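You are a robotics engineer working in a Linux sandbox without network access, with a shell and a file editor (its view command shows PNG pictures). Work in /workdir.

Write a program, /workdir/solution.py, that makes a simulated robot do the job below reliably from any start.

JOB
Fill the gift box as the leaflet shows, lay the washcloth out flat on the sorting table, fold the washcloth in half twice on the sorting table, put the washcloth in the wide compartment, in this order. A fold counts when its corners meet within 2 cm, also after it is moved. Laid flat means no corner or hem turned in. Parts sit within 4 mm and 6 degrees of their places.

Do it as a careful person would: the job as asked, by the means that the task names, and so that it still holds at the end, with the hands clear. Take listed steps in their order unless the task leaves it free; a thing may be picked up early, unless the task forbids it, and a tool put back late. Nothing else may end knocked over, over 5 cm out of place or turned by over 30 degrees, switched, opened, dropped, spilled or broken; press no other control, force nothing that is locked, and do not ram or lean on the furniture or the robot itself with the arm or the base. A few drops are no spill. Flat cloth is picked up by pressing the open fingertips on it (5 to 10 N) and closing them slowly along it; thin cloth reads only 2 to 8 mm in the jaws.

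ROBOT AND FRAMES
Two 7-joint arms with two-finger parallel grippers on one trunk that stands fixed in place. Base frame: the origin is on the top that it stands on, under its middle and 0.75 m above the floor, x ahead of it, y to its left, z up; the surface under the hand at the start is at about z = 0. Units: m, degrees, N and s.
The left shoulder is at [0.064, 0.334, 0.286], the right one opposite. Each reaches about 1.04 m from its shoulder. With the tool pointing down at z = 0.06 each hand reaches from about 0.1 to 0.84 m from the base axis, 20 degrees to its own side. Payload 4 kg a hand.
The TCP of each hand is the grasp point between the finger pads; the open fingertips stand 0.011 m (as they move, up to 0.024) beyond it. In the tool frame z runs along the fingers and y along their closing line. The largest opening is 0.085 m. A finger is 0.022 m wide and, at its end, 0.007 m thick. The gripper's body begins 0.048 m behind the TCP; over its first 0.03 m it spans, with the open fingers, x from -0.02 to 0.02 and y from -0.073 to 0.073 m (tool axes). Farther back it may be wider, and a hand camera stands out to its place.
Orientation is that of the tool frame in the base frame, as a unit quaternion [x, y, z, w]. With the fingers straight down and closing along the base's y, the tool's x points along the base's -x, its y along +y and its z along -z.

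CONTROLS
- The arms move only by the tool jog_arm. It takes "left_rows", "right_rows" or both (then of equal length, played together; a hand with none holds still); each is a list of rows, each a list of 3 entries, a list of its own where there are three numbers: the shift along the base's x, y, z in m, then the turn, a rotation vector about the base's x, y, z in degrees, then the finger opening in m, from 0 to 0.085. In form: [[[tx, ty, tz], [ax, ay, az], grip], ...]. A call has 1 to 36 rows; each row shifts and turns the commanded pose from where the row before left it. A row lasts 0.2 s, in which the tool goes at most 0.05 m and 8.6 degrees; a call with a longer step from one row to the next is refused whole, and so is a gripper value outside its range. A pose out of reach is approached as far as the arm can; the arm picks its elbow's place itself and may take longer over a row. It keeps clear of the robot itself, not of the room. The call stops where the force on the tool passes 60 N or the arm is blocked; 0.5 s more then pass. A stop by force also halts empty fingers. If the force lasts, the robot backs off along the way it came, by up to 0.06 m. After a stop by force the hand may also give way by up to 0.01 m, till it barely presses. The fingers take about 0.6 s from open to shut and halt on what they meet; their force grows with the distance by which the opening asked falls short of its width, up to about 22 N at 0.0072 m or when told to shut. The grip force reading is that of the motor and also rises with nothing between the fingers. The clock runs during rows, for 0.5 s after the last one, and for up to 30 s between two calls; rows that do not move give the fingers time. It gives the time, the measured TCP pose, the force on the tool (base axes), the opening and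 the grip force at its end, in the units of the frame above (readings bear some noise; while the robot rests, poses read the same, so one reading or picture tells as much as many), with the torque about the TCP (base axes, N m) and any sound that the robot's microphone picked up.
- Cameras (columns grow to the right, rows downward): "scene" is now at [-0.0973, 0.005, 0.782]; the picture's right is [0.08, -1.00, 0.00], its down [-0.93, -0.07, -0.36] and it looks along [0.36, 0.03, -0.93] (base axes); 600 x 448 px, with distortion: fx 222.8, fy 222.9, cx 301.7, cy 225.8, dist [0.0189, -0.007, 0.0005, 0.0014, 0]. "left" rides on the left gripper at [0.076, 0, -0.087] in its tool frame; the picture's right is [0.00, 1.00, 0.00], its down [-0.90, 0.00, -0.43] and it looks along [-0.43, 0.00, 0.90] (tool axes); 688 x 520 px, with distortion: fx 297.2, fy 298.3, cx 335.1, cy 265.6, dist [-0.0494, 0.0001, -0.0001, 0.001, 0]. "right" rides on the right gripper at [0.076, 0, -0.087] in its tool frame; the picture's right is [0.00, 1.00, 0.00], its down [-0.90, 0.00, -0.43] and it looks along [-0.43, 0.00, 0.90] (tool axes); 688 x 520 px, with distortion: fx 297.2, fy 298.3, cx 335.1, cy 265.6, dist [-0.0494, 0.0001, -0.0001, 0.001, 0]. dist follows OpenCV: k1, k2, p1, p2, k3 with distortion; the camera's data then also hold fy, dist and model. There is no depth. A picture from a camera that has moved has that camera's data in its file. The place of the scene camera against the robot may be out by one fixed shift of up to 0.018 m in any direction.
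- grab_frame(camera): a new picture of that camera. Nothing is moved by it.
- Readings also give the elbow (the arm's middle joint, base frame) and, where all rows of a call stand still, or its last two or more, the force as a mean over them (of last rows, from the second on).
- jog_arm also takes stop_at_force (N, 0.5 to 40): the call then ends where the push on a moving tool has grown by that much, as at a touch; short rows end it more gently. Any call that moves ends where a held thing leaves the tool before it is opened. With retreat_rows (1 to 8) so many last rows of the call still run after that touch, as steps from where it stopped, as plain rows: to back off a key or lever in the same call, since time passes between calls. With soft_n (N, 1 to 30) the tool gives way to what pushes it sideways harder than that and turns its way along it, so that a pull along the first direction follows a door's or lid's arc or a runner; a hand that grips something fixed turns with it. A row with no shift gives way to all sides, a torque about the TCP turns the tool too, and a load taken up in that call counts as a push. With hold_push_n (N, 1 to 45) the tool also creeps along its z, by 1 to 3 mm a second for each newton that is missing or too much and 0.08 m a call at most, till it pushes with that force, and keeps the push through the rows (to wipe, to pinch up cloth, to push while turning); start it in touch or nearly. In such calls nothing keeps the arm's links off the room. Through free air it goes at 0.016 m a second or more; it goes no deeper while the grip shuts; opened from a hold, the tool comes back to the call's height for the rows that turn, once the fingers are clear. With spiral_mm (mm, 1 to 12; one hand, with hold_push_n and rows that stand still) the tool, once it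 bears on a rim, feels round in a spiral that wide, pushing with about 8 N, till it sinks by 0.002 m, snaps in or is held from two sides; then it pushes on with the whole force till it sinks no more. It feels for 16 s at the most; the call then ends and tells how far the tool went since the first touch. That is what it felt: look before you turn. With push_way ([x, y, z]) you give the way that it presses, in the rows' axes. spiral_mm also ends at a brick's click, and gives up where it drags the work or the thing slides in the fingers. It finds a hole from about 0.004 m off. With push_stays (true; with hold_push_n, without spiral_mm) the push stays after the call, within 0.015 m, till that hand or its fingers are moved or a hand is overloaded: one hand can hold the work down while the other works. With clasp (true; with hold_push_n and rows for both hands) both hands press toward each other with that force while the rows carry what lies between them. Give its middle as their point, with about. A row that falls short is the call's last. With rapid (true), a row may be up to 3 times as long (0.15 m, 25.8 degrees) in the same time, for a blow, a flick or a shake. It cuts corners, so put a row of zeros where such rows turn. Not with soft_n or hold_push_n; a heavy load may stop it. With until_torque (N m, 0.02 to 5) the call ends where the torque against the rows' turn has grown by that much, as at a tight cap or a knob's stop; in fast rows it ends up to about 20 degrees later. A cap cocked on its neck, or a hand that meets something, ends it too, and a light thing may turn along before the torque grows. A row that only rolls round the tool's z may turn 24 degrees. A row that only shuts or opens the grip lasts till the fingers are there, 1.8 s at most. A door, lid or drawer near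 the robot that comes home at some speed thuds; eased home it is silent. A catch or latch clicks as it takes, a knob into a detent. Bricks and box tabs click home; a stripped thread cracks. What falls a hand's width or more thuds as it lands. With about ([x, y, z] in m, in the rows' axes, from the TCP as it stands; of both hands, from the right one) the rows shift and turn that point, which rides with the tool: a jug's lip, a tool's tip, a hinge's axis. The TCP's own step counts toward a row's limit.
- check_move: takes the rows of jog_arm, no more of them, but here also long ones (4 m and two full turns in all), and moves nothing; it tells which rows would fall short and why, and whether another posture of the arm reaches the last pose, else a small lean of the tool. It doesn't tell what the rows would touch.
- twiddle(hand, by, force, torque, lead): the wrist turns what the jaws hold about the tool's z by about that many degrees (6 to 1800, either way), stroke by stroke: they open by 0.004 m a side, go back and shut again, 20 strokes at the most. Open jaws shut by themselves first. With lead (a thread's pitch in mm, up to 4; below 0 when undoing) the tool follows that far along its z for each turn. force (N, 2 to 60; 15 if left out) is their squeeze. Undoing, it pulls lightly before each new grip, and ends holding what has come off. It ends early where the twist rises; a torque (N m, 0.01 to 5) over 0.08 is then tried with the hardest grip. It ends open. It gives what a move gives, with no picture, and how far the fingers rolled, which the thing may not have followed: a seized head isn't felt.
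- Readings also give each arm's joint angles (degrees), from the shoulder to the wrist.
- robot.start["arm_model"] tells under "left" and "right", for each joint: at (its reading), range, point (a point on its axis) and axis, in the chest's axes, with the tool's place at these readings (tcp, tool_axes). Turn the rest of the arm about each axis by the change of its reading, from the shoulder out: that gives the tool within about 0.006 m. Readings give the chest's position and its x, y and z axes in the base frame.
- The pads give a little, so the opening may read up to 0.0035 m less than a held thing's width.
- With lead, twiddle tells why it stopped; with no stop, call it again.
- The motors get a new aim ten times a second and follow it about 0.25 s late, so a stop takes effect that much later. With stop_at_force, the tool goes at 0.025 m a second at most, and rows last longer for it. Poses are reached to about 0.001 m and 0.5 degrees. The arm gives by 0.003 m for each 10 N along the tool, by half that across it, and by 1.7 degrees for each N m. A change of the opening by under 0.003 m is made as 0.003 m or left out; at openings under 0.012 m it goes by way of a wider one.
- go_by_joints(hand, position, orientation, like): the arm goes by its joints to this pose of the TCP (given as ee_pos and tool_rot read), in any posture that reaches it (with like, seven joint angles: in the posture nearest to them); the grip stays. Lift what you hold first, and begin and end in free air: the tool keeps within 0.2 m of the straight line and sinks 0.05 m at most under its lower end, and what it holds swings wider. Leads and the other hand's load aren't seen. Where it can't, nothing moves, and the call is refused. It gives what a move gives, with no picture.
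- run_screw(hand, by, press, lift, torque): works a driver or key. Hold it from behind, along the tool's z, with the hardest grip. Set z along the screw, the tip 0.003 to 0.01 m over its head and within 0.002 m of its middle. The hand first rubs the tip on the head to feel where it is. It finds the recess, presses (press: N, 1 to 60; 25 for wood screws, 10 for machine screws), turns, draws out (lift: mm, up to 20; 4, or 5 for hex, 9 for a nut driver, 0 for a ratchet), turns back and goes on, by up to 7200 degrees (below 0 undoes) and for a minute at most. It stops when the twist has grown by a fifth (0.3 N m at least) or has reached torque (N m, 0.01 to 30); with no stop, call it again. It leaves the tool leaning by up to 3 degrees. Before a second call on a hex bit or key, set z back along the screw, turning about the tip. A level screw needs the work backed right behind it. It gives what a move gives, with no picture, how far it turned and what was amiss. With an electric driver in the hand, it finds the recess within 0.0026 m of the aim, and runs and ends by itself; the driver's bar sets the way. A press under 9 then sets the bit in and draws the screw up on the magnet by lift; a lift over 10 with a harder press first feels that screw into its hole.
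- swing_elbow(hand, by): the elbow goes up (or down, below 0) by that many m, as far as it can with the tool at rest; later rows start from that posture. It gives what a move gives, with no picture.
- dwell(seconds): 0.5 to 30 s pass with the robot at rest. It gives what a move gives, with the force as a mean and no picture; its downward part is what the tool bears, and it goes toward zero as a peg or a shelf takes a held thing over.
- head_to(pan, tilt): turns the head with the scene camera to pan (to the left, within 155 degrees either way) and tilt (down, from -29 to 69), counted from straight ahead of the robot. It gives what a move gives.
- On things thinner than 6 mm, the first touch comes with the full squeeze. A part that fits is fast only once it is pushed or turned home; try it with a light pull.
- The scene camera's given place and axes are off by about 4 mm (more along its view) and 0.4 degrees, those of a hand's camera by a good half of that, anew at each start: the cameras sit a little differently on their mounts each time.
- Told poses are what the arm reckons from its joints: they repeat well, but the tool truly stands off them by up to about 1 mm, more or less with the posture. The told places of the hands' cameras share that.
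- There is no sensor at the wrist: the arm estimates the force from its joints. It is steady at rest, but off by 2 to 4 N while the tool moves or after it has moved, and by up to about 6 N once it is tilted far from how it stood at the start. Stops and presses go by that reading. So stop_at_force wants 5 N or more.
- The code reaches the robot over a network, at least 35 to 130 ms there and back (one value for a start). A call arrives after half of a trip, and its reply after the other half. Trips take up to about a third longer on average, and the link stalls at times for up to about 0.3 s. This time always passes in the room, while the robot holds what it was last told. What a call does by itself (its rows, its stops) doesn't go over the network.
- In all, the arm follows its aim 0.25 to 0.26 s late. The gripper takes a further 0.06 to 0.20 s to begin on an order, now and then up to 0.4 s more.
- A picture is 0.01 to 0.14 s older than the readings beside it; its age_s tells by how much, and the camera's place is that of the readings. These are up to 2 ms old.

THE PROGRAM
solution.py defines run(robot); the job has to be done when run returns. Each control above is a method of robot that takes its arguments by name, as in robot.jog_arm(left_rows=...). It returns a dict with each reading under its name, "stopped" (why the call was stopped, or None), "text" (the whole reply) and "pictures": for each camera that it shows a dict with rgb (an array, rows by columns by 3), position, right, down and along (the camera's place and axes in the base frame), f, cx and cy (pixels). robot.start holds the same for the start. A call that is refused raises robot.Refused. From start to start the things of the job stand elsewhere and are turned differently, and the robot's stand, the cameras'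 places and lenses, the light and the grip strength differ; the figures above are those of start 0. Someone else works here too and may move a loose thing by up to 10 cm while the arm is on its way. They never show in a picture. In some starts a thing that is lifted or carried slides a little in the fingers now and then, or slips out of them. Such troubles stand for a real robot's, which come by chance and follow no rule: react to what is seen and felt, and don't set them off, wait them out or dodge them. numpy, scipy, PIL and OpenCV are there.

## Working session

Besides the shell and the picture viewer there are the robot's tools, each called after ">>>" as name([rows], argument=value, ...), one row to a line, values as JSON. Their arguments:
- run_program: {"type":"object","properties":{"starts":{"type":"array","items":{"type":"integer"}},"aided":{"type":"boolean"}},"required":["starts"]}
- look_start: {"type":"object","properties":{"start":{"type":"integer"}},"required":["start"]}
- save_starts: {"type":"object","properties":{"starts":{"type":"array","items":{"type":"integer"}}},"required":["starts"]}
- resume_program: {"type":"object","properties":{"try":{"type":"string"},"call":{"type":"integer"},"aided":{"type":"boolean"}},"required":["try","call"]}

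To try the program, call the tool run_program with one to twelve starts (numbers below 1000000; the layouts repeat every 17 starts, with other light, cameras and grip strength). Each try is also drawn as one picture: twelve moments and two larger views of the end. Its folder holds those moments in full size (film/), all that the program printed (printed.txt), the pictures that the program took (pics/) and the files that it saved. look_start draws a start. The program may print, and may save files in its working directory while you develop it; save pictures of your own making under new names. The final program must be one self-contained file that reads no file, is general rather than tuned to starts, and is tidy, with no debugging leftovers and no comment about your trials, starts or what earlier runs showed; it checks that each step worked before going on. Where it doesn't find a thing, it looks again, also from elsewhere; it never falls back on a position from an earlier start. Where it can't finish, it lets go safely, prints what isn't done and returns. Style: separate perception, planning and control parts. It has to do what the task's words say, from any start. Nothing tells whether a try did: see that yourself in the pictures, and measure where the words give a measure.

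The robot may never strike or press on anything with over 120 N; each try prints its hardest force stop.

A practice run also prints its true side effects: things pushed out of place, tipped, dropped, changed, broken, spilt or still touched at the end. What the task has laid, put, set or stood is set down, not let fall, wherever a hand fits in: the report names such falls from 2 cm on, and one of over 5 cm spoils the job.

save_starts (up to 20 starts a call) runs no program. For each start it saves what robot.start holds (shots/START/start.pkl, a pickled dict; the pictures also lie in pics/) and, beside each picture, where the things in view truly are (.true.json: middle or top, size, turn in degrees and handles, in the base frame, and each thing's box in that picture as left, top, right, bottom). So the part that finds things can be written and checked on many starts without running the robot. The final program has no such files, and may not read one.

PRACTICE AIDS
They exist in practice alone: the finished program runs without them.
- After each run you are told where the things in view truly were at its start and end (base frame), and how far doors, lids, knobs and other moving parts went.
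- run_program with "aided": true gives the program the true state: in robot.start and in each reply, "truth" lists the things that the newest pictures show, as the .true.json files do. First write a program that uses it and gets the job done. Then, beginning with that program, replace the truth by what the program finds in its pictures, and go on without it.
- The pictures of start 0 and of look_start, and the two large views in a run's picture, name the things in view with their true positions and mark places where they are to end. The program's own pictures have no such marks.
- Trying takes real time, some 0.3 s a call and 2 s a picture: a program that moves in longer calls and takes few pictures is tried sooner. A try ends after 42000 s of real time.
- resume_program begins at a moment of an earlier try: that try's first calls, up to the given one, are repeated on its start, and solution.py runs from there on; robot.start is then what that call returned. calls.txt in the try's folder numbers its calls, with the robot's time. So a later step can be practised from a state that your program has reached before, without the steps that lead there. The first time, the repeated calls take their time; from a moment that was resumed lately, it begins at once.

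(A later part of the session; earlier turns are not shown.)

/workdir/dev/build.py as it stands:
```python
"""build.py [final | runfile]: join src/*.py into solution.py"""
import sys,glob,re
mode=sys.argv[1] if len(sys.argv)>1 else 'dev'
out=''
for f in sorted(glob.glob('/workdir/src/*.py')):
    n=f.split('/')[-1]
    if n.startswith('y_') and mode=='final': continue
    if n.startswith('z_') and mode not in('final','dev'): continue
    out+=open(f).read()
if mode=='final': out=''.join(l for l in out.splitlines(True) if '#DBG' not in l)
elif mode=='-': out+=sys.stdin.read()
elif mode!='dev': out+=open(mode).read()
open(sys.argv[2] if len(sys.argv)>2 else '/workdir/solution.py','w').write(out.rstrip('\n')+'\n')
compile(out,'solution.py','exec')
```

```bash
cd /workdir; cat src/k_cloth_plan.py
```

```text
# ======================================================================================
# Planning: the washcloth
# ======================================================================================

# The cloth is worked on between the camera mast and the post of the right arm.
LANE = at_height(SHOULDER["right"] * 0.45, 0)
HEM_IN_HAND = CLOTH_SIDE - 0.021
SLACK_HEM = HEM_IN_HAND - 0.04


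@dataclass
class Pinch:
    """One finger pins the cloth inside its rim and the other sweeps the rim against it."""
    point: np.ndarray
    inward: float
    yaw: float
    lean: np.ndarray
    depth: float = 0.028
    opening: float = 0.038
    height: float = 0.022

    def pose(self, opening, z=0.0):
        pose = Pose.from_tip(at_height(self.point + unit(self.inward) * self.depth, z),
                             self.yaw, self.lean, opening)
        across = pose.rot[:, 1] * np.sign(pose.rot[:, 1] @ unit(self.inward))
        return pose.shifted(-across * opening / 2)


def plan_pinch(room, hand, point, inward, suits=None, lean=0.0, swings=(0, 15, -15), **size):
    """The best pinch of the rim at `point` that is clear and that `suits` what follows."""
    options = sorted(itertools.product(swings, (0, -4, 3), (0, 5, -5, 10, -10, 15, -15)),
                     key=lambda o: abs(o[0]) / 3 + abs(o[1]) + abs(o[2]))
    for swing, more, aside in options:
        way = inward + swing
        for side in (90, -90):
            pinch = Pinch(point, way, way + side,
                          unit(way) * (lean + more) + unit(way + 90) * aside, **size)
            pinch.yaw = wound(hand, pinch.pose(0.0)).yaw
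            poses = [pinch.pose(pinch.opening, 0.003), pinch.pose(0.0, 0.003)]
            if (all(in_reach(hand, pose) for pose in poses + [poses[0].raised(0.07)])
                    and room.clearance(*poses) > 0.002 and (suits is None or suits(pinch))):
                return pinch
    return None


def plan_lane(room):
    """The longest free strip of table through the lane: its far end and its bearing."""
    best = None
    for way in range(-24, 13, 3):
        along = np.arange(0.1, 0.31, 0.005)
        free = room.distance(LANE + along[:, None] * unit(way) + UP * 0.01) > 0.055
        length = along[np.argmin(np.r_[free[:-1], False])]
        if best is None or length - 0.0005 * abs(way + 6) > best[0]:
            best = length - 0.0005 * abs(way + 6), LANE + unit(way) * length, way
    return best[1:]


def plan_way(room, hand, marks, lean=(0, 0, 0), most=40):
    """Poses through `marks`, pairs of a place for the fingertips and a yaw, leant as needed."""
    poses = []
    for tip, yaw in marks:
        pose = plan_pose(room, hand, tip, yaw, poses[-1].lean * 0.7 if poses else lean,
                         margin=0.01, most=most)
        if pose is None:
            raise Failed("no room to carry the cloth")
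        poses.append(pose)
    return poses


def plan_trail(room, lane):
    """The left hand hangs the cloth over the far end of the lane and trails it to the near end."""
    far, way = lane
    marks = [(0.0, 0.385), (0.01, 0.35), (0.12, 0.25), (0.18, 0.195), (0.24, 0.14), (0.33, 0.035)]
    return plan_way(room, "left", [(far - unit(way) * along + UP * z, way + 90 - 60 * along)
                                   for along, z in marks])


def plan_flank_pinches(room, outline, end, held):
    """Pinches for the right hand beside the trail's end, those far off the cloth's diagonal first."""
    axis, options = Frame(held, bearing(end.point - held)), []
    for along in (-0.08, -0.065, -0.05, 0.05, 0.065, 0.08):
        point, way = outline.line(end.index, along - 0.012, along + 0.012)
        options.append((abs(axis.to_local(point)[1]), point, bearing(way) + 90))
    pinches = (plan_pinch(room, "right", point, inward, lambda pinch: 60 < pinch.yaw < 240)
               for _, point, inward in sorted(options, key=lambda option: -option[0]))
    return filter(None, pinches)


def plan_drape(room, spread, right_yaw):
    """Hung between the hands, the cloth is draped so that its lowest corner lands in the open."""
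    shared = [(0.05, 0.31), (0.125, 0.3), (0.125, 0.26), (0.04, 0.2), (-0.025, 0.13)]
    left = [spread.at(-0.115, v, z) for v, z in shared + [(-0.1, 0.04)]]
    right = [spread.at(0.135, v, z) for v, z in shared] + [spread.at(0.115, -0.05, 0.045)]
    return {"left": plan_way(room, "left", [(tip, spread.yaw + 90) for tip in left]),
            "right": plan_way(room, "right", [(tip, right_yaw) for tip in right])}


def plan_nudge(room):
    """Poses that ease the leaflet back where it leaves too little table for the cloth, or None."""
    u, v, _ = room.leaflet.to_local(SHOULDER["right"])
    by = min(0.038, v + POST_RADIUS + CLOTH_SIDE + 0.052)
    if by < 0.008:
        return None
    z = 0.03
    touch = z * LEAFLET_RIDGE / LEAFLET_HEIGHT - 0.011
    return [wound("left", Pose.from_tip(room.leaflet.at(u, touch + push, z), room.leaflet.yaw + 90))
            for push in (-0.015, by)]


def plan_spread(room):
    """Where the flat cloth has most room. The frame's v points from the robot to the leaflet."""
    side = np.linspace(-1, 1, 11)
    rim = np.concatenate([np.column_stack(pair) for one in (np.ones(11), -np.ones(11))
                          for pair in ((side, one), (one, side))]) * CLOTH_SIDE / 2
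    rim = np.column_stack([rim, np.full(len(rim), 0.003)])
    u, v = np.meshgrid(np.arange(-0.08, 0.081, 0.008), np.arange(-0.03, 0.031, 0.002))
    shifts = np.column_stack([u.ravel(), v.ravel(), np.zeros(u.size)])
    best = None
    for turn in range(-12, 13, 3):
        post = Frame(at_height(SHOULDER["right"], 0), room.leaflet.yaw + turn)
        centres = post.to_base(shifts + [-0.05, POST_RADIUS + CLOTH_SIDE / 2 + 0.02, 0])
        points = centres[:, None] + rim @ post.axes
        far_corners = room.to_leaflet(points[:, [0, 10]]).min(1) - 0.008
        mast = np.linalg.norm(points[..., :2], axis=-1).min(1) - POST_RADIUS
        hand = room.to_robot(centres + [0.11, -CLOTH_SIDE / 2, 0.2] @ post.axes, 0.03)
        tight = np.minimum.reduce([room.distance(points).min(1), far_corners, hand])
        score = (np.minimum(tight, 0.02) + 0.15 * np.minimum(mast, 0.05)
                 + 0.1 * np.minimum(room.to_box(points).min(1), 0.04) - 0.0001 * abs(turn))
        if best is None or score.max() > best[0]:
            best = score.max(), Frame(centres[score.argmax()], post.yaw)
    return best[1]


SIDE = {"left": -1, "right": 1}


def square_yaw(hand, pinch, hem, spread):
    """Yaw at which the hem that leaves a pinch toward `hem` runs untwisted to the other hand."""
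    wanted = spread.yaw + 90 + 90 * SIDE[hand]
    pad_end = pinch.inward + math.copysign(90, wrap(hem - pinch.inward))
    return pinch.yaw + wrap(wanted - hem) + wrap(hem - pad_end)


def plan_hem_pinch(room, hand, corner, far_end, spread, either_way=True):
    """A pinch of `corner` that lets the hem toward `far_end` be laid; with its square yaw."""
    hem = bearing(far_end - corner.point)
    wanted = (0, 180) if hand == "left" and either_way else (180,)

    def suits(pinch):
        return any(abs(square_yaw(hand, pinch, hem, spread) - spread.yaw - turn) < 1
                   for turn in wanted)

    pinch = plan_pinch(room, hand, corner.point, corner.inward, suits)
    return pinch and (pinch, square_yaw(hand, pinch, hem, spread))


def plan_set_down(room, hand, tip, square, turn, lean):
    """Pose that sets a held corner down, turned from the `square` yaw by as much of `turn` as fits."""
    for most in (15, 40):
        for share in (1.0, 0.6, 1.4, 1.8, 0.2):
            pose = plan_pose(room, hand, tip, square + turn * share, lean, (0.0, 0.018), 0.003, most)
            if pose is not None:
                return pose
    raise Failed("no room to set the cloth down")


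def plan_stretch(spread, squares, width):
    """Poses in which the hands hold one hem `width` long, with the cloth hanging free."""
    return {hand: Pose.from_tip(spread.at(SIDE[hand] * width / 2 + 0.015, 0.05, 0.29),
                                squares[hand] - 20 * SIDE[hand], unit(spread.yaw - 90) * 5)
            for hand in HANDS}


def plan_lay(room, spread, squares, width):
    """Paths on which both hands hang the cloth by one hem and lay it down on `spread`."""
    hanging = CLOTH_SIDE - 0.02
    marks = [(0.09, 0.04), (0.0, 0.03), (0.0, 0.012), (0.045, -0.03), (0.09, -0.073),
             (0.135, -0.118), (0.18, -0.163), (0.215, -0.2)]
    paths = {}
    for hand, side in SIDE.items():
        def tip(along, z):
            return spread.at(side * width / 2, along - CLOTH_SIDE / 2, z)
        end = plan_set_down(room, hand, tip(hanging + 0.003, 0.008), squares[hand], -45 * side,
                            np.zeros(3))
        yaws = np.interp([along for along, _ in marks], (0.1, hanging),
                         (squares[hand] - 20 * side, end.yaw))
        paths[hand] = plan_way(room, hand, [(tip(along, hanging + above), yaw)
                                            for (along, above), yaw in zip(marks, yaws)]) + [end]
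    return paths


def plan_far_pinches(room, outline, near_yaw):
    """Frame of the flat cloth and, for each hand, a far corner's pinch and square yaw; or None."""
    cloth, half = cloth_frame(outline, near_yaw)[0], CLOTH_SIDE / 2
    far = {hand: outline.corner_near(cloth.at(side * half, half), 0.04) for hand, side in SIDE.items()}
    if None in far.values():
        return None
    plans = {hand: plan_hem_pinch(room, hand, far[hand], far[OTHER[hand]].point, cloth, False)
             for hand in HANDS}
    return (cloth, plans) if all(plans.values()) else None


def plan_shift(room, outline, spread):
    """Poses, one to a row, that slide the flat cloth till its far hem is well within `spread`."""
    cloth = cloth_frame(outline, spread.yaw)[0]
    shift = spread.at(0, CLOTH_SIDE / 2 - 0.008) - cloth.at(0, CLOTH_SIDE / 2)
    end = plan_pose(room, "left", spread.at(0, -0.055), spread.yaw + 270, grips=(0.08,))
    if end is None:
        raise Failed("no room to slide the cloth")
    return [end.opened(0.08).shifted(-shift * share) for share in np.linspace(1, 0, 6)]


def plan_draw_back(room, cloth, strip, squares):
    """Paths that lift the far hem, draw the cloth onto `strip` and bring the hem half way back."""
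    hem, turn = strip.to_local(cloth.at(0, CLOTH_SIDE / 2))[1], strip.yaw - cloth.yaw
    marks = [(cloth, 0.016, CLOTH_SIDE / 2 - 0.017, 0.03, 0.0, -35), (strip, 0.012, hem - 0.012, 0.055, turn, -25),
             (strip, 0.008, 0.172, 0.14, turn, 5), (strip, 0.008, 0.11, 0.125, turn, 20)]
    return {hand: plan_way(room, hand, [
        (frame.at(side * (HEM_IN_HAND - slack) / 2, v, z), squares[hand] + turned + side * twist)
        for frame, slack, v, z, turned, twist in marks]) for hand, side in SIDE.items()}


@dataclass
class Landing:
    """Where a held rim is to be set down: the pinch to undo there, and the way it comes from."""
    pinch: Pinch
    z: float
    back: float

    def beside(self, room, hand, marks):
        tip = self.pinch.pose(0.0, self.z).tip
        return plan_way(room, hand, [(tip + unit(self.back) * along + UP * above, self.pinch.yaw)
                                     for along, above in marks], most=25)

    def approach(self, room, hand):
        return self.beside(room, hand, ((0.05, 0.065), (0.012, 0.03), (0.004, 0.015)))

    def release(self, room, hand):
        """Down, open and away; the inner finger stays put meanwhile, so that it drags nothing."""
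        openings = (0.0, 0.012, 0.022, 0.03, 0.03)
        clear = plan_pose(room, hand, self.pinch.pose(0.0, self.z).tip, self.pinch.yaw,
                          grips=(0.0, openings[-1]), margin=0.004, most=25)
        if clear is None:
            raise Failed("no room to set the fold down")
        poses = [replace(self.pinch, lean=clear.lean).pose(opening, self.z) for opening in openings]
        away = self.beside(room, hand, ((0.03, 0.08),))[0].opened(openings[-1])
        return poses + [poses[-1].raised(0.02), away]


def first_fold_landings(lower, strip):
    """Both far corners go onto the near ones in `lower`, a little toward the second fold's end.

    The layer that ends up inside the second fold takes a shorter way round than the outer one.
    A cloth that has swung off `strip` is held deeper by one hand, which shifts its corners.
    """
    hem = Frame(at_height((lower["left"] + lower["right"]) / 2, 0),
                bearing(lower["right"] - lower["left"]))
    swing = np.clip(strip.to_local(hem.origin)[0], -0.03, 0.03)
    ahead, skew = 0.012 + 0.2 * swing, 0.25 * swing - 0.001
    return {hand: Landing(Pinch(hem.at(side * (CLOTH_SIDE / 2 + 0.004) - ahead, -skew * side),
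                                hem.yaw + 90 + 45 * side, hem.yaw + 180 + 45 * side, np.zeros(3)),
                          0.02, hem.yaw + 75) for hand, side in SIDE.items()}


def second_fold_landing(point, yaw):
    return Landing(Pinch(at_height(point, 0), yaw, yaw + 90, np.zeros(3), 0.037), 0.026, yaw)


def end_pinch(point, yaw, lean=10):
    """The pinch that takes both layers at the end of a cloth folded once along `yaw`."""
    return Pinch(point, yaw + 180, yaw + 90, unit(yaw + 180) * lean, 0.034, 0.045)


def plan_second_fold(room, point, yaw):
    """The pinch at the end near the box, and the poses that draw the cloth on and turn it back;
    None if the box is in the hand's way."""
    for lean in (10, 7):
        pinch = end_pinch(point, yaw, lean)
        if room.clearance(pinch.pose(pinch.opening, 0.003)) > 0.002:
            marks = [(at_height(point + unit(yaw) * along, z), pinch.yaw)
                     for along, z in ((-0.031, 0.05), (0.009, 0.135), (-0.046, 0.125))]
            return pinch, plan_way(room, "left", marks, pinch.lean)
    return None


def plan_slide(room, strip, point):
    """Poses, one to a row, that slide the cloth away from the box till its end at `point` is free."""
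    for length in np.arange(0.015, 0.061, 0.005):
        if plan_second_fold(room, point - unit(strip.yaw) * (length - 0.006), strip.yaw):
            start = plan_pose(room, "left", strip.at(length - 0.075, 0), strip.yaw + 180, grips=(0.06,))
            if start:
                return [start.opened(0.06).shifted(-unit(strip.yaw) * along)
                        for along in np.linspace(0, length, 6)]
    raise Failed("no room to take the end of the cloth")


def plan_strip(room, spread):
    """Where the cloth should lie after its first fold, so that the hand gets at both its ends."""
    best, half = None, CLOTH_SIDE / 2
    rim = [(u, v, 0.01) for u in np.linspace(-half, half, 7) for v in (0, 0.04, 0.09, half + 0.005)]
    for u, v in itertools.product(np.arange(-0.06, 0.031, 0.004), np.arange(-0.04, 0.011, 0.005)):
        strip = Frame(spread.at(u, v), spread.yaw)
        pinch = end_pinch(strip.at(half + 0.003, half / 2), strip.yaw, 7)
        set_down = [Pose.from_tip(strip.at(along - half, aside, z), strip.yaw + 135, grip=0.03)
                    for along, aside, z in ((0.005, 0.02, 0.02), (0.018, 0.07, 0.085))]
        rooms = [room.distance(strip.to_base(rim)).min() - 0.004,
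                 room.clearance(pinch.pose(pinch.opening, 0.003)) + 0.022, room.clearance(*set_down)]
        score = min(*rooms, 0.025) + 0.2 * np.minimum(rooms, 0.04).sum() - 0.02 * abs(u)
        if best is None or score > best[0]:
            best = score, strip, rooms
    print("  strip", ab(best[1].origin), np.round(best[2], 3)) #DBG
    return best[1]


def plan_stow(room, pad, sides):
    """The pinch that takes all four layers at the first fold, toward which the u of `pad` points,
    and the poses that lift the pad, draw it taut over the box's rim and let go of it."""
    box, turn = room.box, wrap(room.box.yaw - pad.yaw)

    def way(pinch, aside):
        start, lean, v = pinch.pose(0.0).tip, unit(box.yaw) * -12, WIDE_MIDDLE + aside - 0.005
        marks = [(start + UP * z, pinch.yaw, pinch.lean) for z in (0.05, 0.11, 0.17)]
        marks += [(box.at(u, v, z), pinch.yaw + turn, lean) for u, z in (
            (-0.09, 0.165), (-0.06, 0.15), (-0.045, 0.125), (-0.01, 0.09), (0.013, 0.05),
            (0.024, 0.027), (0.034, 0.022))]
        poses = [plan_pose(room, "right", *mark, margin=-1) for mark in marks]
        return poses if all(poses) else None

    for aside in (0.025, 0.035, 0.01):
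        pinch = plan_pinch(room, "right", pad.at(sides[0] / 2, aside), pad.yaw + 180,
                           lambda pinch: way(pinch, aside), 12, (0,), depth=0.039, opening=0.053, height=0.05)
        if pinch:
            poses = way(pinch, aside)
            end = poses[-1]
            undo = Pinch(end.tip + unit(box.yaw) * pinch.depth, box.yaw + 180, end.yaw, end.lean, pinch.depth)
            release = [undo.pose(opening, end.tip[2] + 0.1 * opening) for opening in (0.02, 0.028, 0.028)]
            return pinch, poses, release + [release[-1].raised(0.03), release[-1].raised(0.09)]
    raise Failed("the folded cloth is out of reach")


def plan_tuck(room, stack):
    """Poses that press on the pad and slide its corners, now at `stack`, into the box's corner,
    and poses that then pat them down."""
    def at(corner, inset, z, grip):
        tip = box.at(corner[0] + inset[0], corner[1] - inset[1], BOX_FLOOR + z)
        return wound("right", Pose.from_tip(tip, box.yaw + 180, lean, grip))

    box, home = room.box, (BOX_HALF - BOX_WALL + 0.001) * (-1, 1)
    for size in range(0, 13, 2):
        lean = unit(box.yaw + 180) * size
        if in_reach("right", at(home, (0.028, 0.05), 0.011, 0.03)):
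            break
    slide = [(stack, 0.06), (stack, 0.013), (home, 0.013), (home, 0.045)]
    return ([at(corner, (0.047, 0.05), z, 0.03) for corner, z in slide],
            [at(home, (0.028, 0.026), z, 0.0) for z in (0.055, 0.011, 0.03, 0.09)])


def plan_fetch(room, point, spread):
    """Poses that gather up the cloth at `point` in the wide compartment and carry it to the table."""
    box = room.box
    u, v, _ = np.clip(box.to_local(point), (-0.025, WIDE_MIDDLE - 0.04, 0), (0.025, WIDE_MIDDLE + 0.04, 0))
    pinch = Pinch(box.at(u + 0.03, v), box.yaw + 180, box.yaw + 90, np.zeros(3), 0.06, 0.06, 0.06)
    marks = [box.at(u, v, 0.32), spread.at(0.03, 0.03, 0.32), spread.at(0.0, 0.03, 0.05)]
    return pinch, plan_way(room, "right", [(tip, box.yaw + 135) for tip in marks])
```

```bash
cd /workdir; python3 dev/build.py final; wc -l solution.py; grep -n "DBG\|truth" solution.py | head; python3 -m pyflakes solution.py 2>/dev/null | head
```

```text
2398 solution.py
```

>>> run_program(starts=[176,177,178])

```text
start 176: the program ran to its end; ended at 611 s after 342 calls; force stops 0; side effects: none; picture: runs/119_start176/film.png
truly, at the start (base frame, m): long strip middle [0.566, -0.481, 0.028], turned -45.0 degrees; short strip middle [0.495, -0.551, 0.028], turned -45.0 degrees; short strip middle [0.531, -0.516, 0.028], turned -45.0 degrees; pink jar middle [0.453, -0.597, 0.04], turned -7.0 degrees; yellow jar middle [0.468, -0.716, 0.04], turned 130.0 degrees; green jar middle [0.4, -0.544, 0.04], turned -32.0 degrees; purple jar middle [0.347, -0.598, 0.04], turned -107.0 degrees; orange jar middle [0.507, -0.65, 0.04], turned 18.0 degrees; blue jar middle [0.4, -0.651, 0.04], turned -82.0 degrees; washcloth middle [0.132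, -0.18, 0.022], its own corners [[0.159, -0.218, 0.003], [0.134, -0.101, 0.007], [0.063, -0.196, 0.032], [0.135, -0.285, 0.003]], 27% lying open; sorting table top [0.362, -0.189, 0.0], turned -45.0 degrees; wide compartment top [0.365, -0.381, 0.01], turned -45.0 degrees; gift leaflet middle [0.423, -0.079, 0.133], turned -38.0 degrees; gift board middle [0.407, -0.498, 0.01], turned -45.0 degrees; gift box middle [0.328, -0.419, 0.031], turned -45.0 degrees; teal t-shirt middle [0.607, -0.788, 0.037], its own corners (two of the hem, then the upper outer ends) [[0.662, -0.845, 0.002], [0.603, -0.801, 0.001], [0.638, -0.688, 0.001], [0.586, -0.885, 0.001]], the middle of its top edge [0.557, -0.72, 0.005], 19% lying open
truly, at the end (base frame, m): long strip middle [0.266, -0.482, 0.03], turned -45.0 degrees; short strip middle [0.246, -0.461, 0.03], turned -135.0 degrees; short strip middle [0.287, -0.503, 0.03], turned -135.0 degrees; pink jar middle [0.243, -0.424, 0.043], turned -8.0 degrees; yellow jar middle [0.285, -0.462, 0.043], turned 130.0 degrees; green jar middle [0.325, -0.504, 0.043], turned -33.0 degrees; purple jar middle [0.207, -0.46, 0.043], turned -108.0 degrees; orange jar middle [0.247, -0.5, 0.043], turned 17.0 degrees; washcloth middle [0.36, -0.356, 0.023], its own corners [[0.37, -0.27, 0.013], [0.349, -0.281, 0.012], [0.365, -0.269, 0.04], [0.365, -0.266, 0.015]], 26% lying open; sorting table top [0.362, -0.189, 0.0], turned -45.0 degrees; wide compartment top [0.366, -0.383, 0.01], turned -45.0 degrees; gift box middle [0.328, -0.42, 0.031], turned -45.0 degrees; gift board middle [0.407, -0.499, 0.01], turned -45.0 degrees; gift leaflet middle [0.443, -0.061, 0.133], turned -42.0 degrees
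Flattening starts over: no side corner landed in the open
Done: the box is filled and the folded washcloth lies in its wide compartment.

start 177: the program ran to its end; ended at 580 s after 326 calls; force stops 0; side effects: none; picture: runs/119_start177/film.png
truly, at the start (base frame, m): long strip middle [0.566, -0.481, 0.028], turned -45.0 degrees; short strip middle [0.495, -0.552, 0.028], turned -45.0 degrees; short strip middle [0.53, -0.516, 0.028], turned -45.0 degrees; pink jar middle [0.453, -0.598, 0.04], turned -7.0 degrees; yellow jar middle [0.448, -0.745, 0.04], turned 92.0 degrees; green jar middle [0.4, -0.544, 0.04], turned -32.0 degrees; purple jar middle [0.346, -0.598, 0.04], turned -107.0 degrees; orange jar middle [0.52, -0.681, 0.04], turned 13.0 degrees; blue jar middle [0.4, -0.651, 0.04], turned -82.0 degrees; washcloth middle [0.102, -0.163, 0.021], its own corners [[0.138, -0.197, 0.003], [0.088, -0.089, 0.007], [0.032, -0.189, 0.031], [0.129, -0.264, 0.003]], 28% lying open; sorting table top [0.362, -0.189, 0.0], turned -45.0 degrees; wide compartment top [0.365, -0.381, 0.01], turned -45.0 degrees; gift leaflet middle [0.497, -0.071, 0.133], turned -33.0 degrees; gift board middle [0.407, -0.499, 0.01], turned -45.0 degrees
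truly, at the end (base frame, m): long strip middle [0.266, -0.482, 0.03], turned -45.0 degrees; short strip middle [0.245, -0.461, 0.03], turned -133.0 degrees; short strip middle [0.286, -0.502, 0.03], turned -135.0 degrees; pink jar middle [0.243, -0.423, 0.043], turned -8.0 degrees; yellow jar middle [0.283, -0.461, 0.043], turned 92.0 degrees; green jar middle [0.325, -0.504, 0.043], turned -33.0 degrees; purple jar middle [0.206, -0.459, 0.043], turned -108.0 degrees; washcloth middle [0.359, -0.357, 0.023], its own corners [[0.36, -0.271, 0.029], [0.366, -0.266, 0.024], [0.37, -0.27, 0.018], [0.355, -0.275, 0.012]], 25% lying open; sorting table top [0.362, -0.189, 0.0], turned -45.0 degrees; wide compartment top [0.366, -0.383, 0.01], turned -45.0 degrees; gift box middle [0.328, -0.421, 0.031], turned -45.0 degrees; gift board middle [0.407, -0.498, 0.01], turned -45.0 degrees; gift leaflet middle [0.497, -0.071, 0.133], turned -33.0 degrees
truly, parts that move: right drawer of the table slides from 0 (shut) to 310 (open) mm: 0 at the start, 0 to 0 on the way, 0 at the end
The orange jar needs another try: stopped in row 4 (right hand): the held thing left the tool; the commanded pose is now the measured one
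Done: the box is filled and the folded washcloth lies in its wide compartment.

start 178: the program ran to its end; ended at 432 s after 238 calls; force stops 0; side effects: none; picture: runs/119_start178/film.png
truly, at the start (base frame, m): long strip middle [0.566, -0.481, 0.028], turned -45.0 degrees; short strip middle [0.495, -0.551, 0.028], turned -45.0 degrees; short strip middle [0.531, -0.516, 0.028], turned -45.0 degrees; pink jar middle [0.453, -0.597, 0.04], turned -7.0 degrees; yellow jar middle [0.453, -0.704, 0.04], turned -57.0 degrees; green jar middle [0.4, -0.544, 0.04], turned -32.0 degrees; purple jar middle [0.347, -0.598, 0.04], turned -107.0 degrees; orange jar middle [0.507, -0.65, 0.04], turned 18.0 degrees; blue jar middle [0.4, -0.651, 0.04], turned -82.0 degrees; washcloth middle [0.035, -0.143, 0.021], its own corners [[0.072, -0.173, 0.003], [0.021, -0.069, 0.006], [-0.032, -0.168, 0.031], [0.06, -0.244, 0.003]], 29% lying open; sorting table top [0.362, -0.189, 0.0], turned -45.0 degrees; wide compartment top [0.365, -0.381, 0.01], turned -45.0 degrees; gift leaflet middle [0.406, -0.056, 0.133], turned -34.0 degrees; gift board middle [0.407, -0.498, 0.01], turned -45.0 degrees; gift box middle [0.328, -0.419, 0.031], turned -45.0 degrees
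truly, at the end (base frame, m): long strip middle [0.266, -0.482, 0.03], turned -45.0 degrees; short strip middle [0.245, -0.461, 0.03], turned -135.0 degrees; short strip middle [0.286, -0.502, 0.03], turned -135.0 degrees; pink jar middle [0.244, -0.422, 0.043], turned -8.0 degrees; yellow jar middle [0.284, -0.463, 0.044], turned -58.0 degrees; green jar middle [0.324, -0.504, 0.044], turned -33.0 degrees; purple jar middle [0.205, -0.461, 0.043], turned -108.0 degrees; orange jar middle [0.247, -0.502, 0.043], turned 14.0 degrees; blue jar middle [0.386, -0.6, 0.029], turned 14.0 degrees; washcloth middle [0.035, -0.143, 0.021], its own corners [[0.072, -0.173, 0.003], [0.021, -0.069, 0.006], [-0.032, -0.168, 0.031], [0.06, -0.244, 0.003]], 29% lying open; sorting table top [0.362, -0.189, 0.0], turned -45.0 degrees; wide compartment top [0.365, -0.382, 0.01], turned -45.0 degrees; gift board middle [0.407, -0.499, 0.01], turned -45.0 degrees; gift box middle [0.327, -0.419, 0.031], turned -45.0 degrees; gift leaflet middle [0.406, -0.056, 0.133], turned -34.0 degrees; teal t-shirt middle [0.607, -0.788, 0.037], its own corners (two of the hem, then the upper outer ends) [[0.662, -0.845, 0.002], [0.603, -0.801, 0.001], [0.638, -0.688, 0.001], [0.586, -0.885, 0.001]], the middle of its top edge [0.557, -0.72, 0.005], 19% lying open
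The blue jar needs another try: stopped in row 4 (right hand): the held thing left the tool; the commanded pose is now the measured one
The blue jar needs another try: no room to take the blue jar
The blue jar needs another try: no room to take the blue jar
The blue jar needs another try: no room to take the blue jar
The blue jar needs another try: no room to take the blue jar
Not done: fill the gift box; lay the washcloth flat, fold it twice and put it in the box (the blue jar is not in the box).
```

```bash
cd /workdir; ls runs/119_start178 | head -20; ls runs/119_start178/pics | tail -30; cat runs/119_start178/calls.txt | tail -60
```

```text
calls.txt
film
film.png
pics
printed.txt
solution.py
240_right.json
240_right.png
242_right.json
242_right.png
244_right.json
244_right.png
247_right.json
247_right.png
249_right.json
249_right.png
253_right.json
253_right.png
255_right.json
255_right.png
257_right.json
257_right.png
259_right.json
259_right.png
261_right.json
261_right.png
265_right.json
265_right.png
267_right.json
267_right.png
269_right.json
269_right.png
271_right.json
271_right.png
273_right.json
273_right.png
179 291.8 s jog_arm
180 291.9 s grab_frame
181 293.5 s jog_arm
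182 293.5 s grab_frame
183 298.9 s jog_arm
184 299.0 s grab_frame
185 304.2 s jog_arm
186 304.3 s grab_frame
187 305.8 s jog_arm
188 305.8 s grab_frame
189 308.0 s jog_arm
190 308.0 s grab_frame
191 309.9 s jog_arm
192 309.9 s grab_frame
193 312.4 s jog_arm
194 312.4 s grab_frame
195 315.6 s jog_arm
196 315.6 s grab_frame
197 328.6 s jog_arm
198 331.5 s jog_arm
199 331.6 s grab_frame
200 333.1 s jog_arm
201 333.2 s grab_frame
202 338.4 s jog_arm
203 338.4 s grab_frame
204 343.7 s jog_arm
205 343.7 s grab_frame
206 346.9 s jog_arm
207 346.9 s grab_frame
208 350.0 s jog_arm
209 350.0 s grab_frame
210 352.4 s jog_arm
211 352.5 s grab_frame
212 356.4 s jog_arm
213 356.5 s grab_frame
214 369.1 s jog_arm
215 372.1 s jog_arm
216 372.1 s grab_frame
217 373.7 s jog_arm
218 373.8 s grab_frame
219 379.0 s jog_arm
220 379.1 s grab_frame
221 384.3 s jog_arm
222 384.6 s grab_frame
223 387.7 s jog_arm
224 387.8 s grab_frame
225 400.4 s jog_arm
226 403.3 s jog_arm
227 403.4 s grab_frame
228 404.8 s jog_arm
229 404.9 s grab_frame
230 410.1 s jog_arm
231 410.1 s grab_frame
232 415.4 s jog_arm
233 415.4 s grab_frame
234 418.6 s jog_arm
235 418.6 s grab_frame
236 430.9 s jog_arm
237 431.6 s jog_arm
238 432.4 s jog_arm
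```

View /workdir/runs/119_start178/film.png

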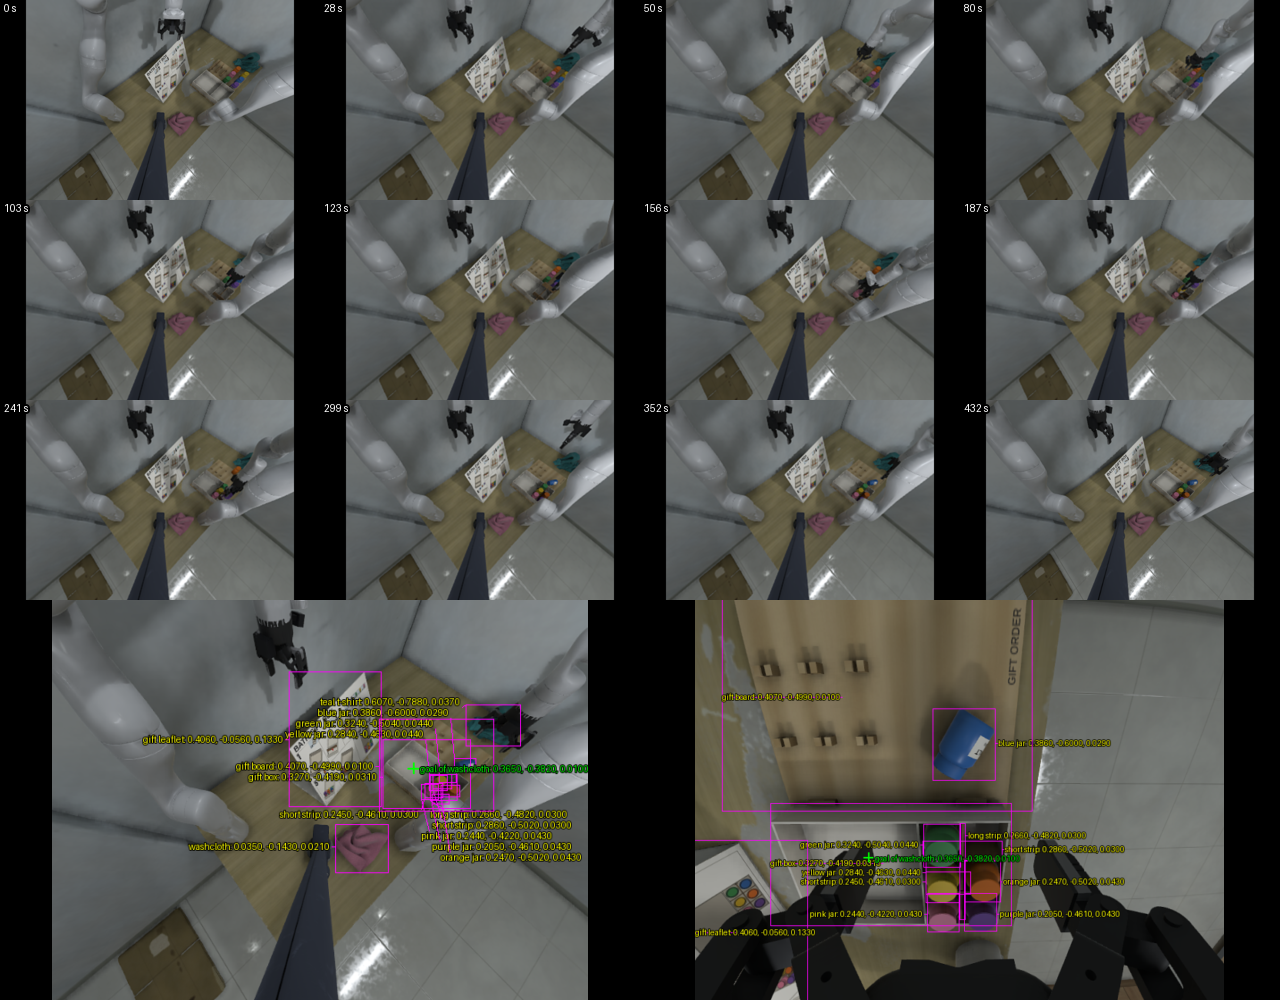

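```bash
cd /workdir; ls -d runs/*_start* | sed 's/_start.*//' | uniq -c | awk '$1>=4' | tr '\n' ' '; echo; grep -H "left the tool\|not in the fingers" runs/*/log.txt | grep "another try" | cut -c1-140
```

```text
      6 runs/039      10 runs/045       8 runs/046      12 runs/065      12 runs/096      12 runs/113      12 runs/118 
runs/044_start102/log.txt:[17] The short strip needs another try: stopped in row 6 (right hand): the held thing left the tool; the commanded
runs/044_start102/log.txt:[33] The short strip needs another try: stopped in row 4 (right hand): the held thing left the tool; the commanded
runs/096_start145/log.txt:[48] The purple jar needs another try: it is not in the fingers
runs/096_start146/log.txt:[10] The long strip needs another try: stopped in row 5 (right hand): the held thing left the tool; the commanded 
runs/096_start146/log.txt:[69] The short strip needs another try: it is not in the fingers
runs/096_start150/log.txt:[46] The purple jar needs another try: it is not in the fingers
runs/113_start153/log.txt:[48] The purple jar needs another try: it is not in the fingers
runs/113_start158/log.txt:[18] The short strip needs another try: stopped in row 4 (right hand): the held thing left the tool; the commanded
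runs/113_start158/log.txt:[42] The green jar needs another try: stopped in row 4 (right hand): the held thing left the tool; the commanded p
runs/113_start158/log.txt:[47] The green jar needs another try: it is not in the fingers
runs/118_start164/log.txt:[48] The blue jar needs another try: stopped in row 5 (right hand): the held thing left the tool; the commanded po
runs/118_start170/log.txt:[14] The short strip needs another try: stopped in row 4 (right hand): the held thing left the tool; the commanded
runs/118_start170/log.txt:[36] The short strip needs another try: stopped in row 4 (right hand): the held thing left the tool; the commanded
runs/118_start175/log.txt:[34] The green jar needs another try: it is not in the fingers
```

```bash
cd /workdir; for d in runs/113_* runs/118_*; do echo "== $d"; grep -h "FOLD rect\|INBOX" $d/log.txt | tail -5 | sed 's/gap3d [0-9.]* //; s/  */ /g' | cut -c1-200; done
```

```text
== runs/113_start152
[76] FOLD rect [0.2776 0.1367] area 0.0356 xy 0.016 top 0.018 W [-6, 10, 13] E [-16, -4, 18]
[77] FOLD rect [0.2773 0.1358] area 0.0356 xy 0.016 top 0.018 W [-7, 11, 13] E [-16, -3, 18]
[80] FOLD rect [0.1402 0.1342] area 0.0178 xy 0.014 top 0.039 [[0, 0, 6], [-7, 10, 10], [-7, -3, 7], [3, 0, 28]]
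[83] INBOX xy 0.017 top 0.049 [[0, 0, 16], [12, 8, 19], [-4, 6, 18], [0, -4, 37]] [-0.058, 0.118, 0.023] [-0.058 0.122] [0.14 0.143] area 0.0183
[88] INBOX xy 0.014 top 0.048 [[0, 0, 14], [9, 9, 19], [0, 5, 18], [-1, -1, 29]] [-0.079, 0.13, 0.02] [-0.081 0.134] [0.141 0.142] area 0.0181
== runs/113_start153
[90] FOLD rect [0.2761 0.1326] area 0.0351 xy 0.013 top 0.024 W [-5, 0, 16] E [-13, -3, 13]
[93] FOLD rect [0.1351 0.135 ] area 0.0174 xy 0.014 top 0.039 [[0, 0, 3], [-6, 0, 8], [-1, -7, 16], [7, -4, 26]]
[96] INBOX xy 0.015 top 0.052 [[0, 0, 13], [-1, 2, 19], [-5, 0, 26], [-7, -12, 35]] [-0.055, 0.126, 0.023] [-0.055 0.126] [0.138 0.142] area 0.0184
[101] INBOX xy 0.014 top 0.052 [[0, 0, 13], [1, 1, 19], [-3, 0, 26], [-4, -12, 29]] [-0.081, 0.133, 0.022] [-0.081 0.134] [0.137 0.146] area 0.0185
== runs/113_start154
[88] FOLD rect [0.2769 0.1351] area 0.0359 xy 0.017 top 0.022 W [-5, -1, 15] E [-16, -5, 22]
[91] FOLD rect [0.1417 0.1341] area 0.0178 xy 0.012 top 0.039 [[0, 0, 3], [-5, -1, 8], [-12, -3, 10], [-2, 1, 22]]
[94] INBOX xy 0.016 top 0.046 [[0, 0, 13], [3, -9, 19], [0, -2, 20], [10, 5, 30]] [-0.064, 0.111, 0.02] [-0.059 0.116] [0.14 0.139] area 0.0178
[99] INBOX xy 0.018 top 0.045 [[0, 0, 13], [1, -7, 17], [0, 0, 20], [2, 11, 30]] [-0.083, 0.127, 0.02] [-0.08 0.138] [0.137 0.139] area 0.0178
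== runs/113_start155
== runs/113_start156
== runs/113_start157
[87] FOLD rect [0.2754 0.1362] area 0.0361 xy 0.013 top 0.020 W [-2, -3, 20] E [-11, -6, 15]
[88] FOLD rect [0.2765 0.1365] area 0.0362 xy 0.013 top 0.020 W [-1, -2, 20] E [-11, -7, 15]
[91] FOLD rect [0.1364 0.1357] area 0.0177 xy 0.013 top 0.033 [[0, 0, 3], [-5, -5, 11], [-3, -10, 16], [8, -6, 23]]
[94] INBOX xy 0.017 top 0.041 [[0, 0, 13], [2, -1, 21], [-1, 2, 27], [-3, -15, 34]] [-0.056, 0.122, 0.024] [-0.052 0.125] [0.138 0.143] area 0.0184
[99] INBOX xy 0.015 top 0.040 [[0, 0, 13], [0, -1, 21], [0, 1, 27], [-1, -14, 31]] [-0.083, 0.131, 0.023] [-0.079 0.134] [0.138 0.14 ] area 0.0179
== runs/113_start158
[132] FOLD rect [0.2756 0.1336] area 0.0352 xy 0.008 top 0.024 W [4, 1, 24] E [-8, -2, 16]
[135] FOLD rect [0.1403 0.1363] area 0.0182 xy 0.013 top 0.038 [[0, 0, 3], [-1, -4, 10], [-4, -11, 16], [8, -7, 26]]
[138] INBOX xy 0.015 top 0.051 [[0, 0, 13], [10, -4, 19], [5, 4, 24], [2, -11, 36]] [-0.057, 0.115, 0.023] [-0.053 0.12 ] [0.145 0.142] area 0.0185
[143] INBOX xy 0.013 top 0.048 [[0, 0, 13], [3, 0, 19], [1, 6, 26], [-1, -7, 43]] [-0.082, 0.13, 0.025] [-0.084 0.134] [0.145 0.141] area 0.0184
== runs/113_start159
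[73] FOLD rect [0.2781 0.1404] area 0.0366 xy 0.025 top 0.021 W [1, -11, 12] E [9, 23, 8]
[74] FOLD rect [0.2772 0.1408] area 0.0366 xy 0.025 top 0.021 W [-1, -10, 12] E [10, 23, 8]
[77] FOLD rect [0.1384 0.1378] area 0.0180 xy 0.022 top 0.035 [[0, 0, 3], [1, -11, 5], [-3, -18, 15], [10, 0, 25]]
[80] INBOX xy 0.026 top 0.047 [[0, 0, 13], [-10, 6, 16], [-14, 8, 25], [4, -11, 35]] [-0.063, 0.114, 0.022] [-0.064 0.12 ] [0.141 0.144] area 0.0192
[85] INBOX xy 0.013 top 0.045 [[0, 0, 13], [-7, 3, 17], [-7, 4, 23], [2, -6, 34]] [-0.08, 0.129, 0.022] [-0.077 0.133] [0.138 0.146] area 0.0181
== runs/113_start160
[97] FOLD rect [0.2777 0.135 ] area 0.0356 xy 0.015 top 0.019 W [-4, -1, 8] E [-13, -7, 16]
[100] FOLD rect [0.1405 0.1349] area 0.0179 xy 0.012 top 0.037 [[0, 0, 3], [-4, -3, 7], [-6, -10, 13], [4, -5, 25]]
[103] INBOX xy 0.018 top 0.047 [[0, 0, 13], [9, 16, 15], [3, 17, 23], [3, 5, 34]] [-0.063, 0.125, 0.021] [-0.062 0.129] [0.14 0.149] area 0.0191
[108] INBOX xy 0.017 top 0.047 [[0, 0, 12], [6, 16, 13], [0, 16, 22], [0, 7, 28]] [-0.081, 0.13, 0.019] [-0.08 0.134] [0.142 0.145] area 0.0189
== runs/113_start161
[76] FOLD rect [0.2786 0.1326] area 0.0352 xy 0.016 top 0.023 W [-10, 3, 14] E [-15, -6, 14]
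[79] FOLD rect [0.1419 0.135 ] area 0.0181 xy 0.014 top 0.035 [[0, 0, 3], [-9, 2, 7], [-10, -10, 13], [-2, -6, 22]]
[82] INBOX xy 0.020 top 0.049 [[0, 0, 13], [18, 9, 18], [4, 5, 25], [5, -2, 31]] [-0.055, 0.126, 0.022] [-0.053 0.126] [0.138 0.144] area 0.0184
[87] INBOX xy 0.017 top 0.047 [[0, 0, 13], [14, 7, 19], [0, 7, 26], [0, -2, 30]] [-0.08, 0.133, 0.022] [-0.08 0.134] [0.14 0.144] area 0.0184
== runs/113_start162
[73] FOLD rect [0.2758 0.1332] area 0.0350 xy 0.010 top 0.016 W [-4, 2, 13] E [-10, 1, 12]
[76] FOLD rect [0.1424 0.1377] area 0.0184 xy 0.015 top 0.032 [[0, 0, 3], [-4, 2, 8], [-11, -10, 13], [-1, -12, 24]]
[79] INBOX xy 0.022 top 0.041 [[0, 0, 13], [0, 2, 18], [-18, 11, 21], [-21, -4, 34]] [-0.063, 0.105, 0.022] [-0.068 0.115] [0.147 0.145] area 0.0194
[84] INBOX xy 0.013 top 0.043 [[0, 0, 13], [0, 2, 18], [-11, 5, 22], [-11, -5, 43]] [-0.078, 0.129, 0.024] [-0.083 0.133] [0.151 0.143] area 0.0194
== runs/113_start163
[134] FOLD rect [0.276 0.1354] area 0.0360 xy 0.020 top 0.023 W [-7, 0, 8] E [-18, -8, 23]
[137] FOLD rect [0.1415 0.1358] area 0.0182 xy 0.015 top 0.035 [[0, 0, 3], [-6, 1, 7], [-14, -6, 5], [-5, 4, 24]]
[140] INBOX xy 0.013 top 0.047 [[0, 0, 13], [3, 7, 16], [-8, 9, 14], [3, 3, 34]] [-0.061, 0.114, 0.019] [-0.065 0.118] [0.142 0.145] area 0.0193
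[145] INBOX xy 0.007 top 0.042 [[0, 0, 12], [3, 5, 15], [-4, 5, 13], [-1, 3, 36]] [-0.079, 0.13, 0.019] [-0.083 0.134] [0.145 0.142] area 0.0187
== runs/118_start164
== runs/118_start165
[71] FOLD rect [0.2769 0.1341] area 0.0354 xy 0.016 top 0.025 W [-9, 0, 13] E [-15, -5, 16]
[74] FOLD rect [0.1411 0.1327] area 0.0180 xy 0.015 top 0.038 [[0, 0, 3], [-9, -1, 8], [-14, -4, 14], [-7, 1, 20]]
[77] INBOX xy 0.013 top 0.049 [[0, 0, 13], [11, 7, 18], [6, 11, 25], [5, 4, 31]] [-0.058, 0.115, 0.022] [-0.052 0.116] [0.138 0.145] area 0.0187
[78] INBOX xy 0.013 top 0.048 [[0, 0, 12], [4, 11, 17], [0, 13, 23], [0, 7, 28]] [-0.082, 0.13, 0.02] [-0.081 0.134] [0.14 0.147] area 0.0187
== runs/118_start166
[70] FOLD rect [0.2785 0.1362] area 0.0358 xy 0.020 top 0.023 W [-5, -15, 13] E [-14, -14, 19]
[73] FOLD rect [0.1364 0.1366] area 0.0177 xy 0.021 top 0.037 [[0, 0, 3], [-4, -15, 3], [0, -21, 14], [6, -8, 24]]
[76] INBOX xy 0.022 top 0.047 [[0, 0, 13], [-14, 9, 13], [-20, 9, 23], [-8, -3, 33]] [-0.058, 0.122, 0.02] [-0.062 0.125] [0.14 0.143] area 0.0187
[77] INBOX xy 0.015 top 0.045 [[0, 0, 13], [-12, 6, 13], [-14, 4, 21], [-8, -5, 36]] [-0.078, 0.132, 0.021] [-0.081 0.135] [0.138 0.143] area 0.0181
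== runs/118_start167
[91] FOLD rect [0.2781 0.1346] area 0.0359 xy 0.013 top 0.026 W [-3, -5, 15] E [-12, -4, 10]
[94] FOLD rect [0.1418 0.133 ] area 0.0179 xy 0.012 top 0.044 [[0, 0, 3], [-4, -4, 13], [-9, -7, 21], [3, -4, 25]]
[97] INBOX xy 0.020 top 0.048 [[0, 0, 13], [-4, 3, 22], [-7, 9, 29], [3, -8, 34]] [-0.065, 0.115, 0.024] [-0.066 0.121] [0.139 0.147] area 0.0190
[98] INBOX xy 0.011 top 0.046 [[0, 0, 13], [-1, 0, 19], [-1, 4, 25], [1, -7, 36]] [-0.083, 0.127, 0.023] [-0.082 0.135] [0.138 0.147] area 0.0186
== runs/118_start168
[101] FOLD rect [0.278 0.1364] area 0.0364 xy 0.023 top 0.021 W [-9, -1, 7] E [-18, -14, 15]
[104] FOLD rect [0.1406 0.1382] area 0.0182 xy 0.013 top 0.034 [[0, 0, 3], [-10, -1, 6], [-9, -10, 15], [-6, 3, 25]]
[107] INBOX xy 0.016 top 0.044 [[0, 0, 13], [9, 13, 15], [-7, 11, 19], [5, 7, 34]] [-0.059, 0.114, 0.02] [-0.064 0.116] [0.144 0.143] area 0.0192
[108] INBOX xy 0.015 top 0.044 [[0, 0, 13], [10, 11, 16], [-4, 8, 22], [2, 7, 37]] [-0.078, 0.133, 0.022] [-0.081 0.136] [0.143 0.142] area 0.0187
== runs/118_start169
[68] FOLD rect [0.2774 0.1352] area 0.0354 xy 0.018 top 0.019 W [-5, 3, 13] E [-16, -9, 15]
[71] FOLD rect [0.1416 0.1353] area 0.0180 xy 0.016 top 0.037 [[0, 0, 3], [-5, 3, 7], [-14, -8, 11], [-4, 0, 28]]
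[74] INBOX xy 0.017 top 0.048 [[0, 0, 14], [15, 8, 18], [-2, 8, 23], [6, -1, 38]] [-0.061, 0.119, 0.023] [-0.061 0.122] [0.136 0.144] area 0.0183
[75] INBOX xy 0.015 top 0.047 [[0, 0, 13], [9, 12, 19], [0, 10, 22], [2, 1, 41]] [-0.08, 0.129, 0.024] [-0.081 0.134] [0.137 0.145] area 0.0182
== runs/118_start170
== runs/118_start171
[93] FOLD rect [0.2783 0.1379] area 0.0366 xy 0.019 top 0.020 W [-4, 0, 20] E [-15, -11, 14]
[96] FOLD rect [0.137 0.1357] area 0.0178 xy 0.012 top 0.033 [[0, 0, 3], [-6, -3, 7], [-3, -10, 17], [4, 0, 25]]
[99] INBOX xy 0.017 top 0.041 [[0, 0, 13], [3, 9, 16], [-4, 8, 25], [7, -5, 35]] [-0.061, 0.122, 0.022] [-0.063 0.126] [0.139 0.144] area 0.0188
[100] INBOX xy 0.012 top 0.042 [[0, 0, 13], [2, 9, 19], [0, 6, 25], [3, -3, 39]] [-0.081, 0.13, 0.024] [-0.084 0.136] [0.138 0.144] area 0.0185
== runs/118_start172
[69] FOLD rect [0.277 0.1374] area 0.0359 xy 0.019 top 0.023 W [-7, 15, 13] E [-19, -2, 23]
[70] FOLD rect [0.2772 0.137 ] area 0.0360 xy 0.020 top 0.023 W [-8, 15, 13] E [-20, -1, 23]
[73] FOLD rect [0.1432 0.1341] area 0.0179 xy 0.017 top 0.039 [[0, 0, 3], [-8, 15, 8], [-13, 4, 4], [-4, 7, 28]]
[76] INBOX xy 0.017 top 0.050 [[0, 0, 13], [14, 10, 18], [0, 13, 14], [3, 6, 37]] [-0.055, 0.12, 0.02] [-0.056 0.126] [0.145 0.146] area 0.0190
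[77] INBOX xy 0.016 top 0.047 [[0, 0, 13], [10, 13, 16], [1, 13, 14], [0, 10, 31]] [-0.081, 0.129, 0.018] [-0.082 0.133] [0.145 0.145] area 0.0188
== runs/118_start173
[83] FOLD rect [0.2762 0.1361] area 0.0357 xy 0.017 top 0.023 W [-7, -3, 8] E [-16, -5, 23]
[84] FOLD rect [0.2769 0.1365] area 0.0358 xy 0.018 top 0.023 W [-6, -2, 8] E [-17, -5, 23]
[87] FOLD rect [0.1418 0.134 ] area 0.0178 xy 0.013 top 0.033 [[0, 0, 3], [-6, -2, 7], [-12, -5, 10], [-3, 2, 24]]
[90] INBOX xy 0.021 top 0.049 [[0, 0, 13], [17, 13, 16], [7, 10, 16], [11, 4, 35]] [-0.057, 0.119, 0.02] [-0.054 0.123] [0.14 0.144] area 0.0185
[91] INBOX xy 0.015 top 0.046 [[0, 0, 13], [8, 13, 15], [0, 10, 17], [0, 7, 33]] [-0.082, 0.13, 0.02] [-0.08 0.132] [0.142 0.14 ] area 0.0182
== runs/118_start174
[69] FOLD rect [0.2794 0.1356] area 0.0360 xy 0.017 top 0.024 W [-7, 12, 16] E [-17, 0, 24]
[72] FOLD rect [0.1362 0.1372] area 0.0177 xy 0.023 top 0.040 [[0, 0, 3], [-7, 11, 11], [3, -4, 7], [11, -3, 21]]
[75] INBOX xy 0.030 top 0.051 [[0, 0, 14], [15, 9, 21], [-7, 0, 15], [-8, -11, 29]] [-0.056, 0.119, 0.02] [-0.058 0.123] [0.142 0.146] area 0.0187
[76] INBOX xy 0.026 top 0.049 [[0, 0, 14], [18, 4, 19], [-4, -1, 18], [-4, -10, 29]] [-0.076, 0.131, 0.02] [-0.082 0.134] [0.14 0.149] area 0.0184
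== runs/118_start175
[100] FOLD rect [0.2748 0.1341] area 0.0353 xy 0.010 top 0.015 W [-5, 2, 12] E [-10, -1, 11]
[103] FOLD rect [0.1368 0.1408] area 0.0182 xy 0.022 top 0.035 [[0, 0, 3], [-4, 1, 8], [3, -12, 13], [14, -11, 19]]
[106] INBOX xy 0.032 top 0.044 [[0, 0, 13], [-3, 2, 18], [-21, 2, 22], [-27, -18, 28]] [-0.053, 0.127, 0.02] [-0.061 0.13 ] [0.153 0.145] area 0.0197
[107] INBOX xy 0.025 top 0.041 [[0, 0, 13], [-1, 0, 18], [-17, 0, 22], [-18, -17, 29]] [-0.073, 0.133, 0.02] [-0.082 0.135] [0.15 0.142] area 0.0191
```

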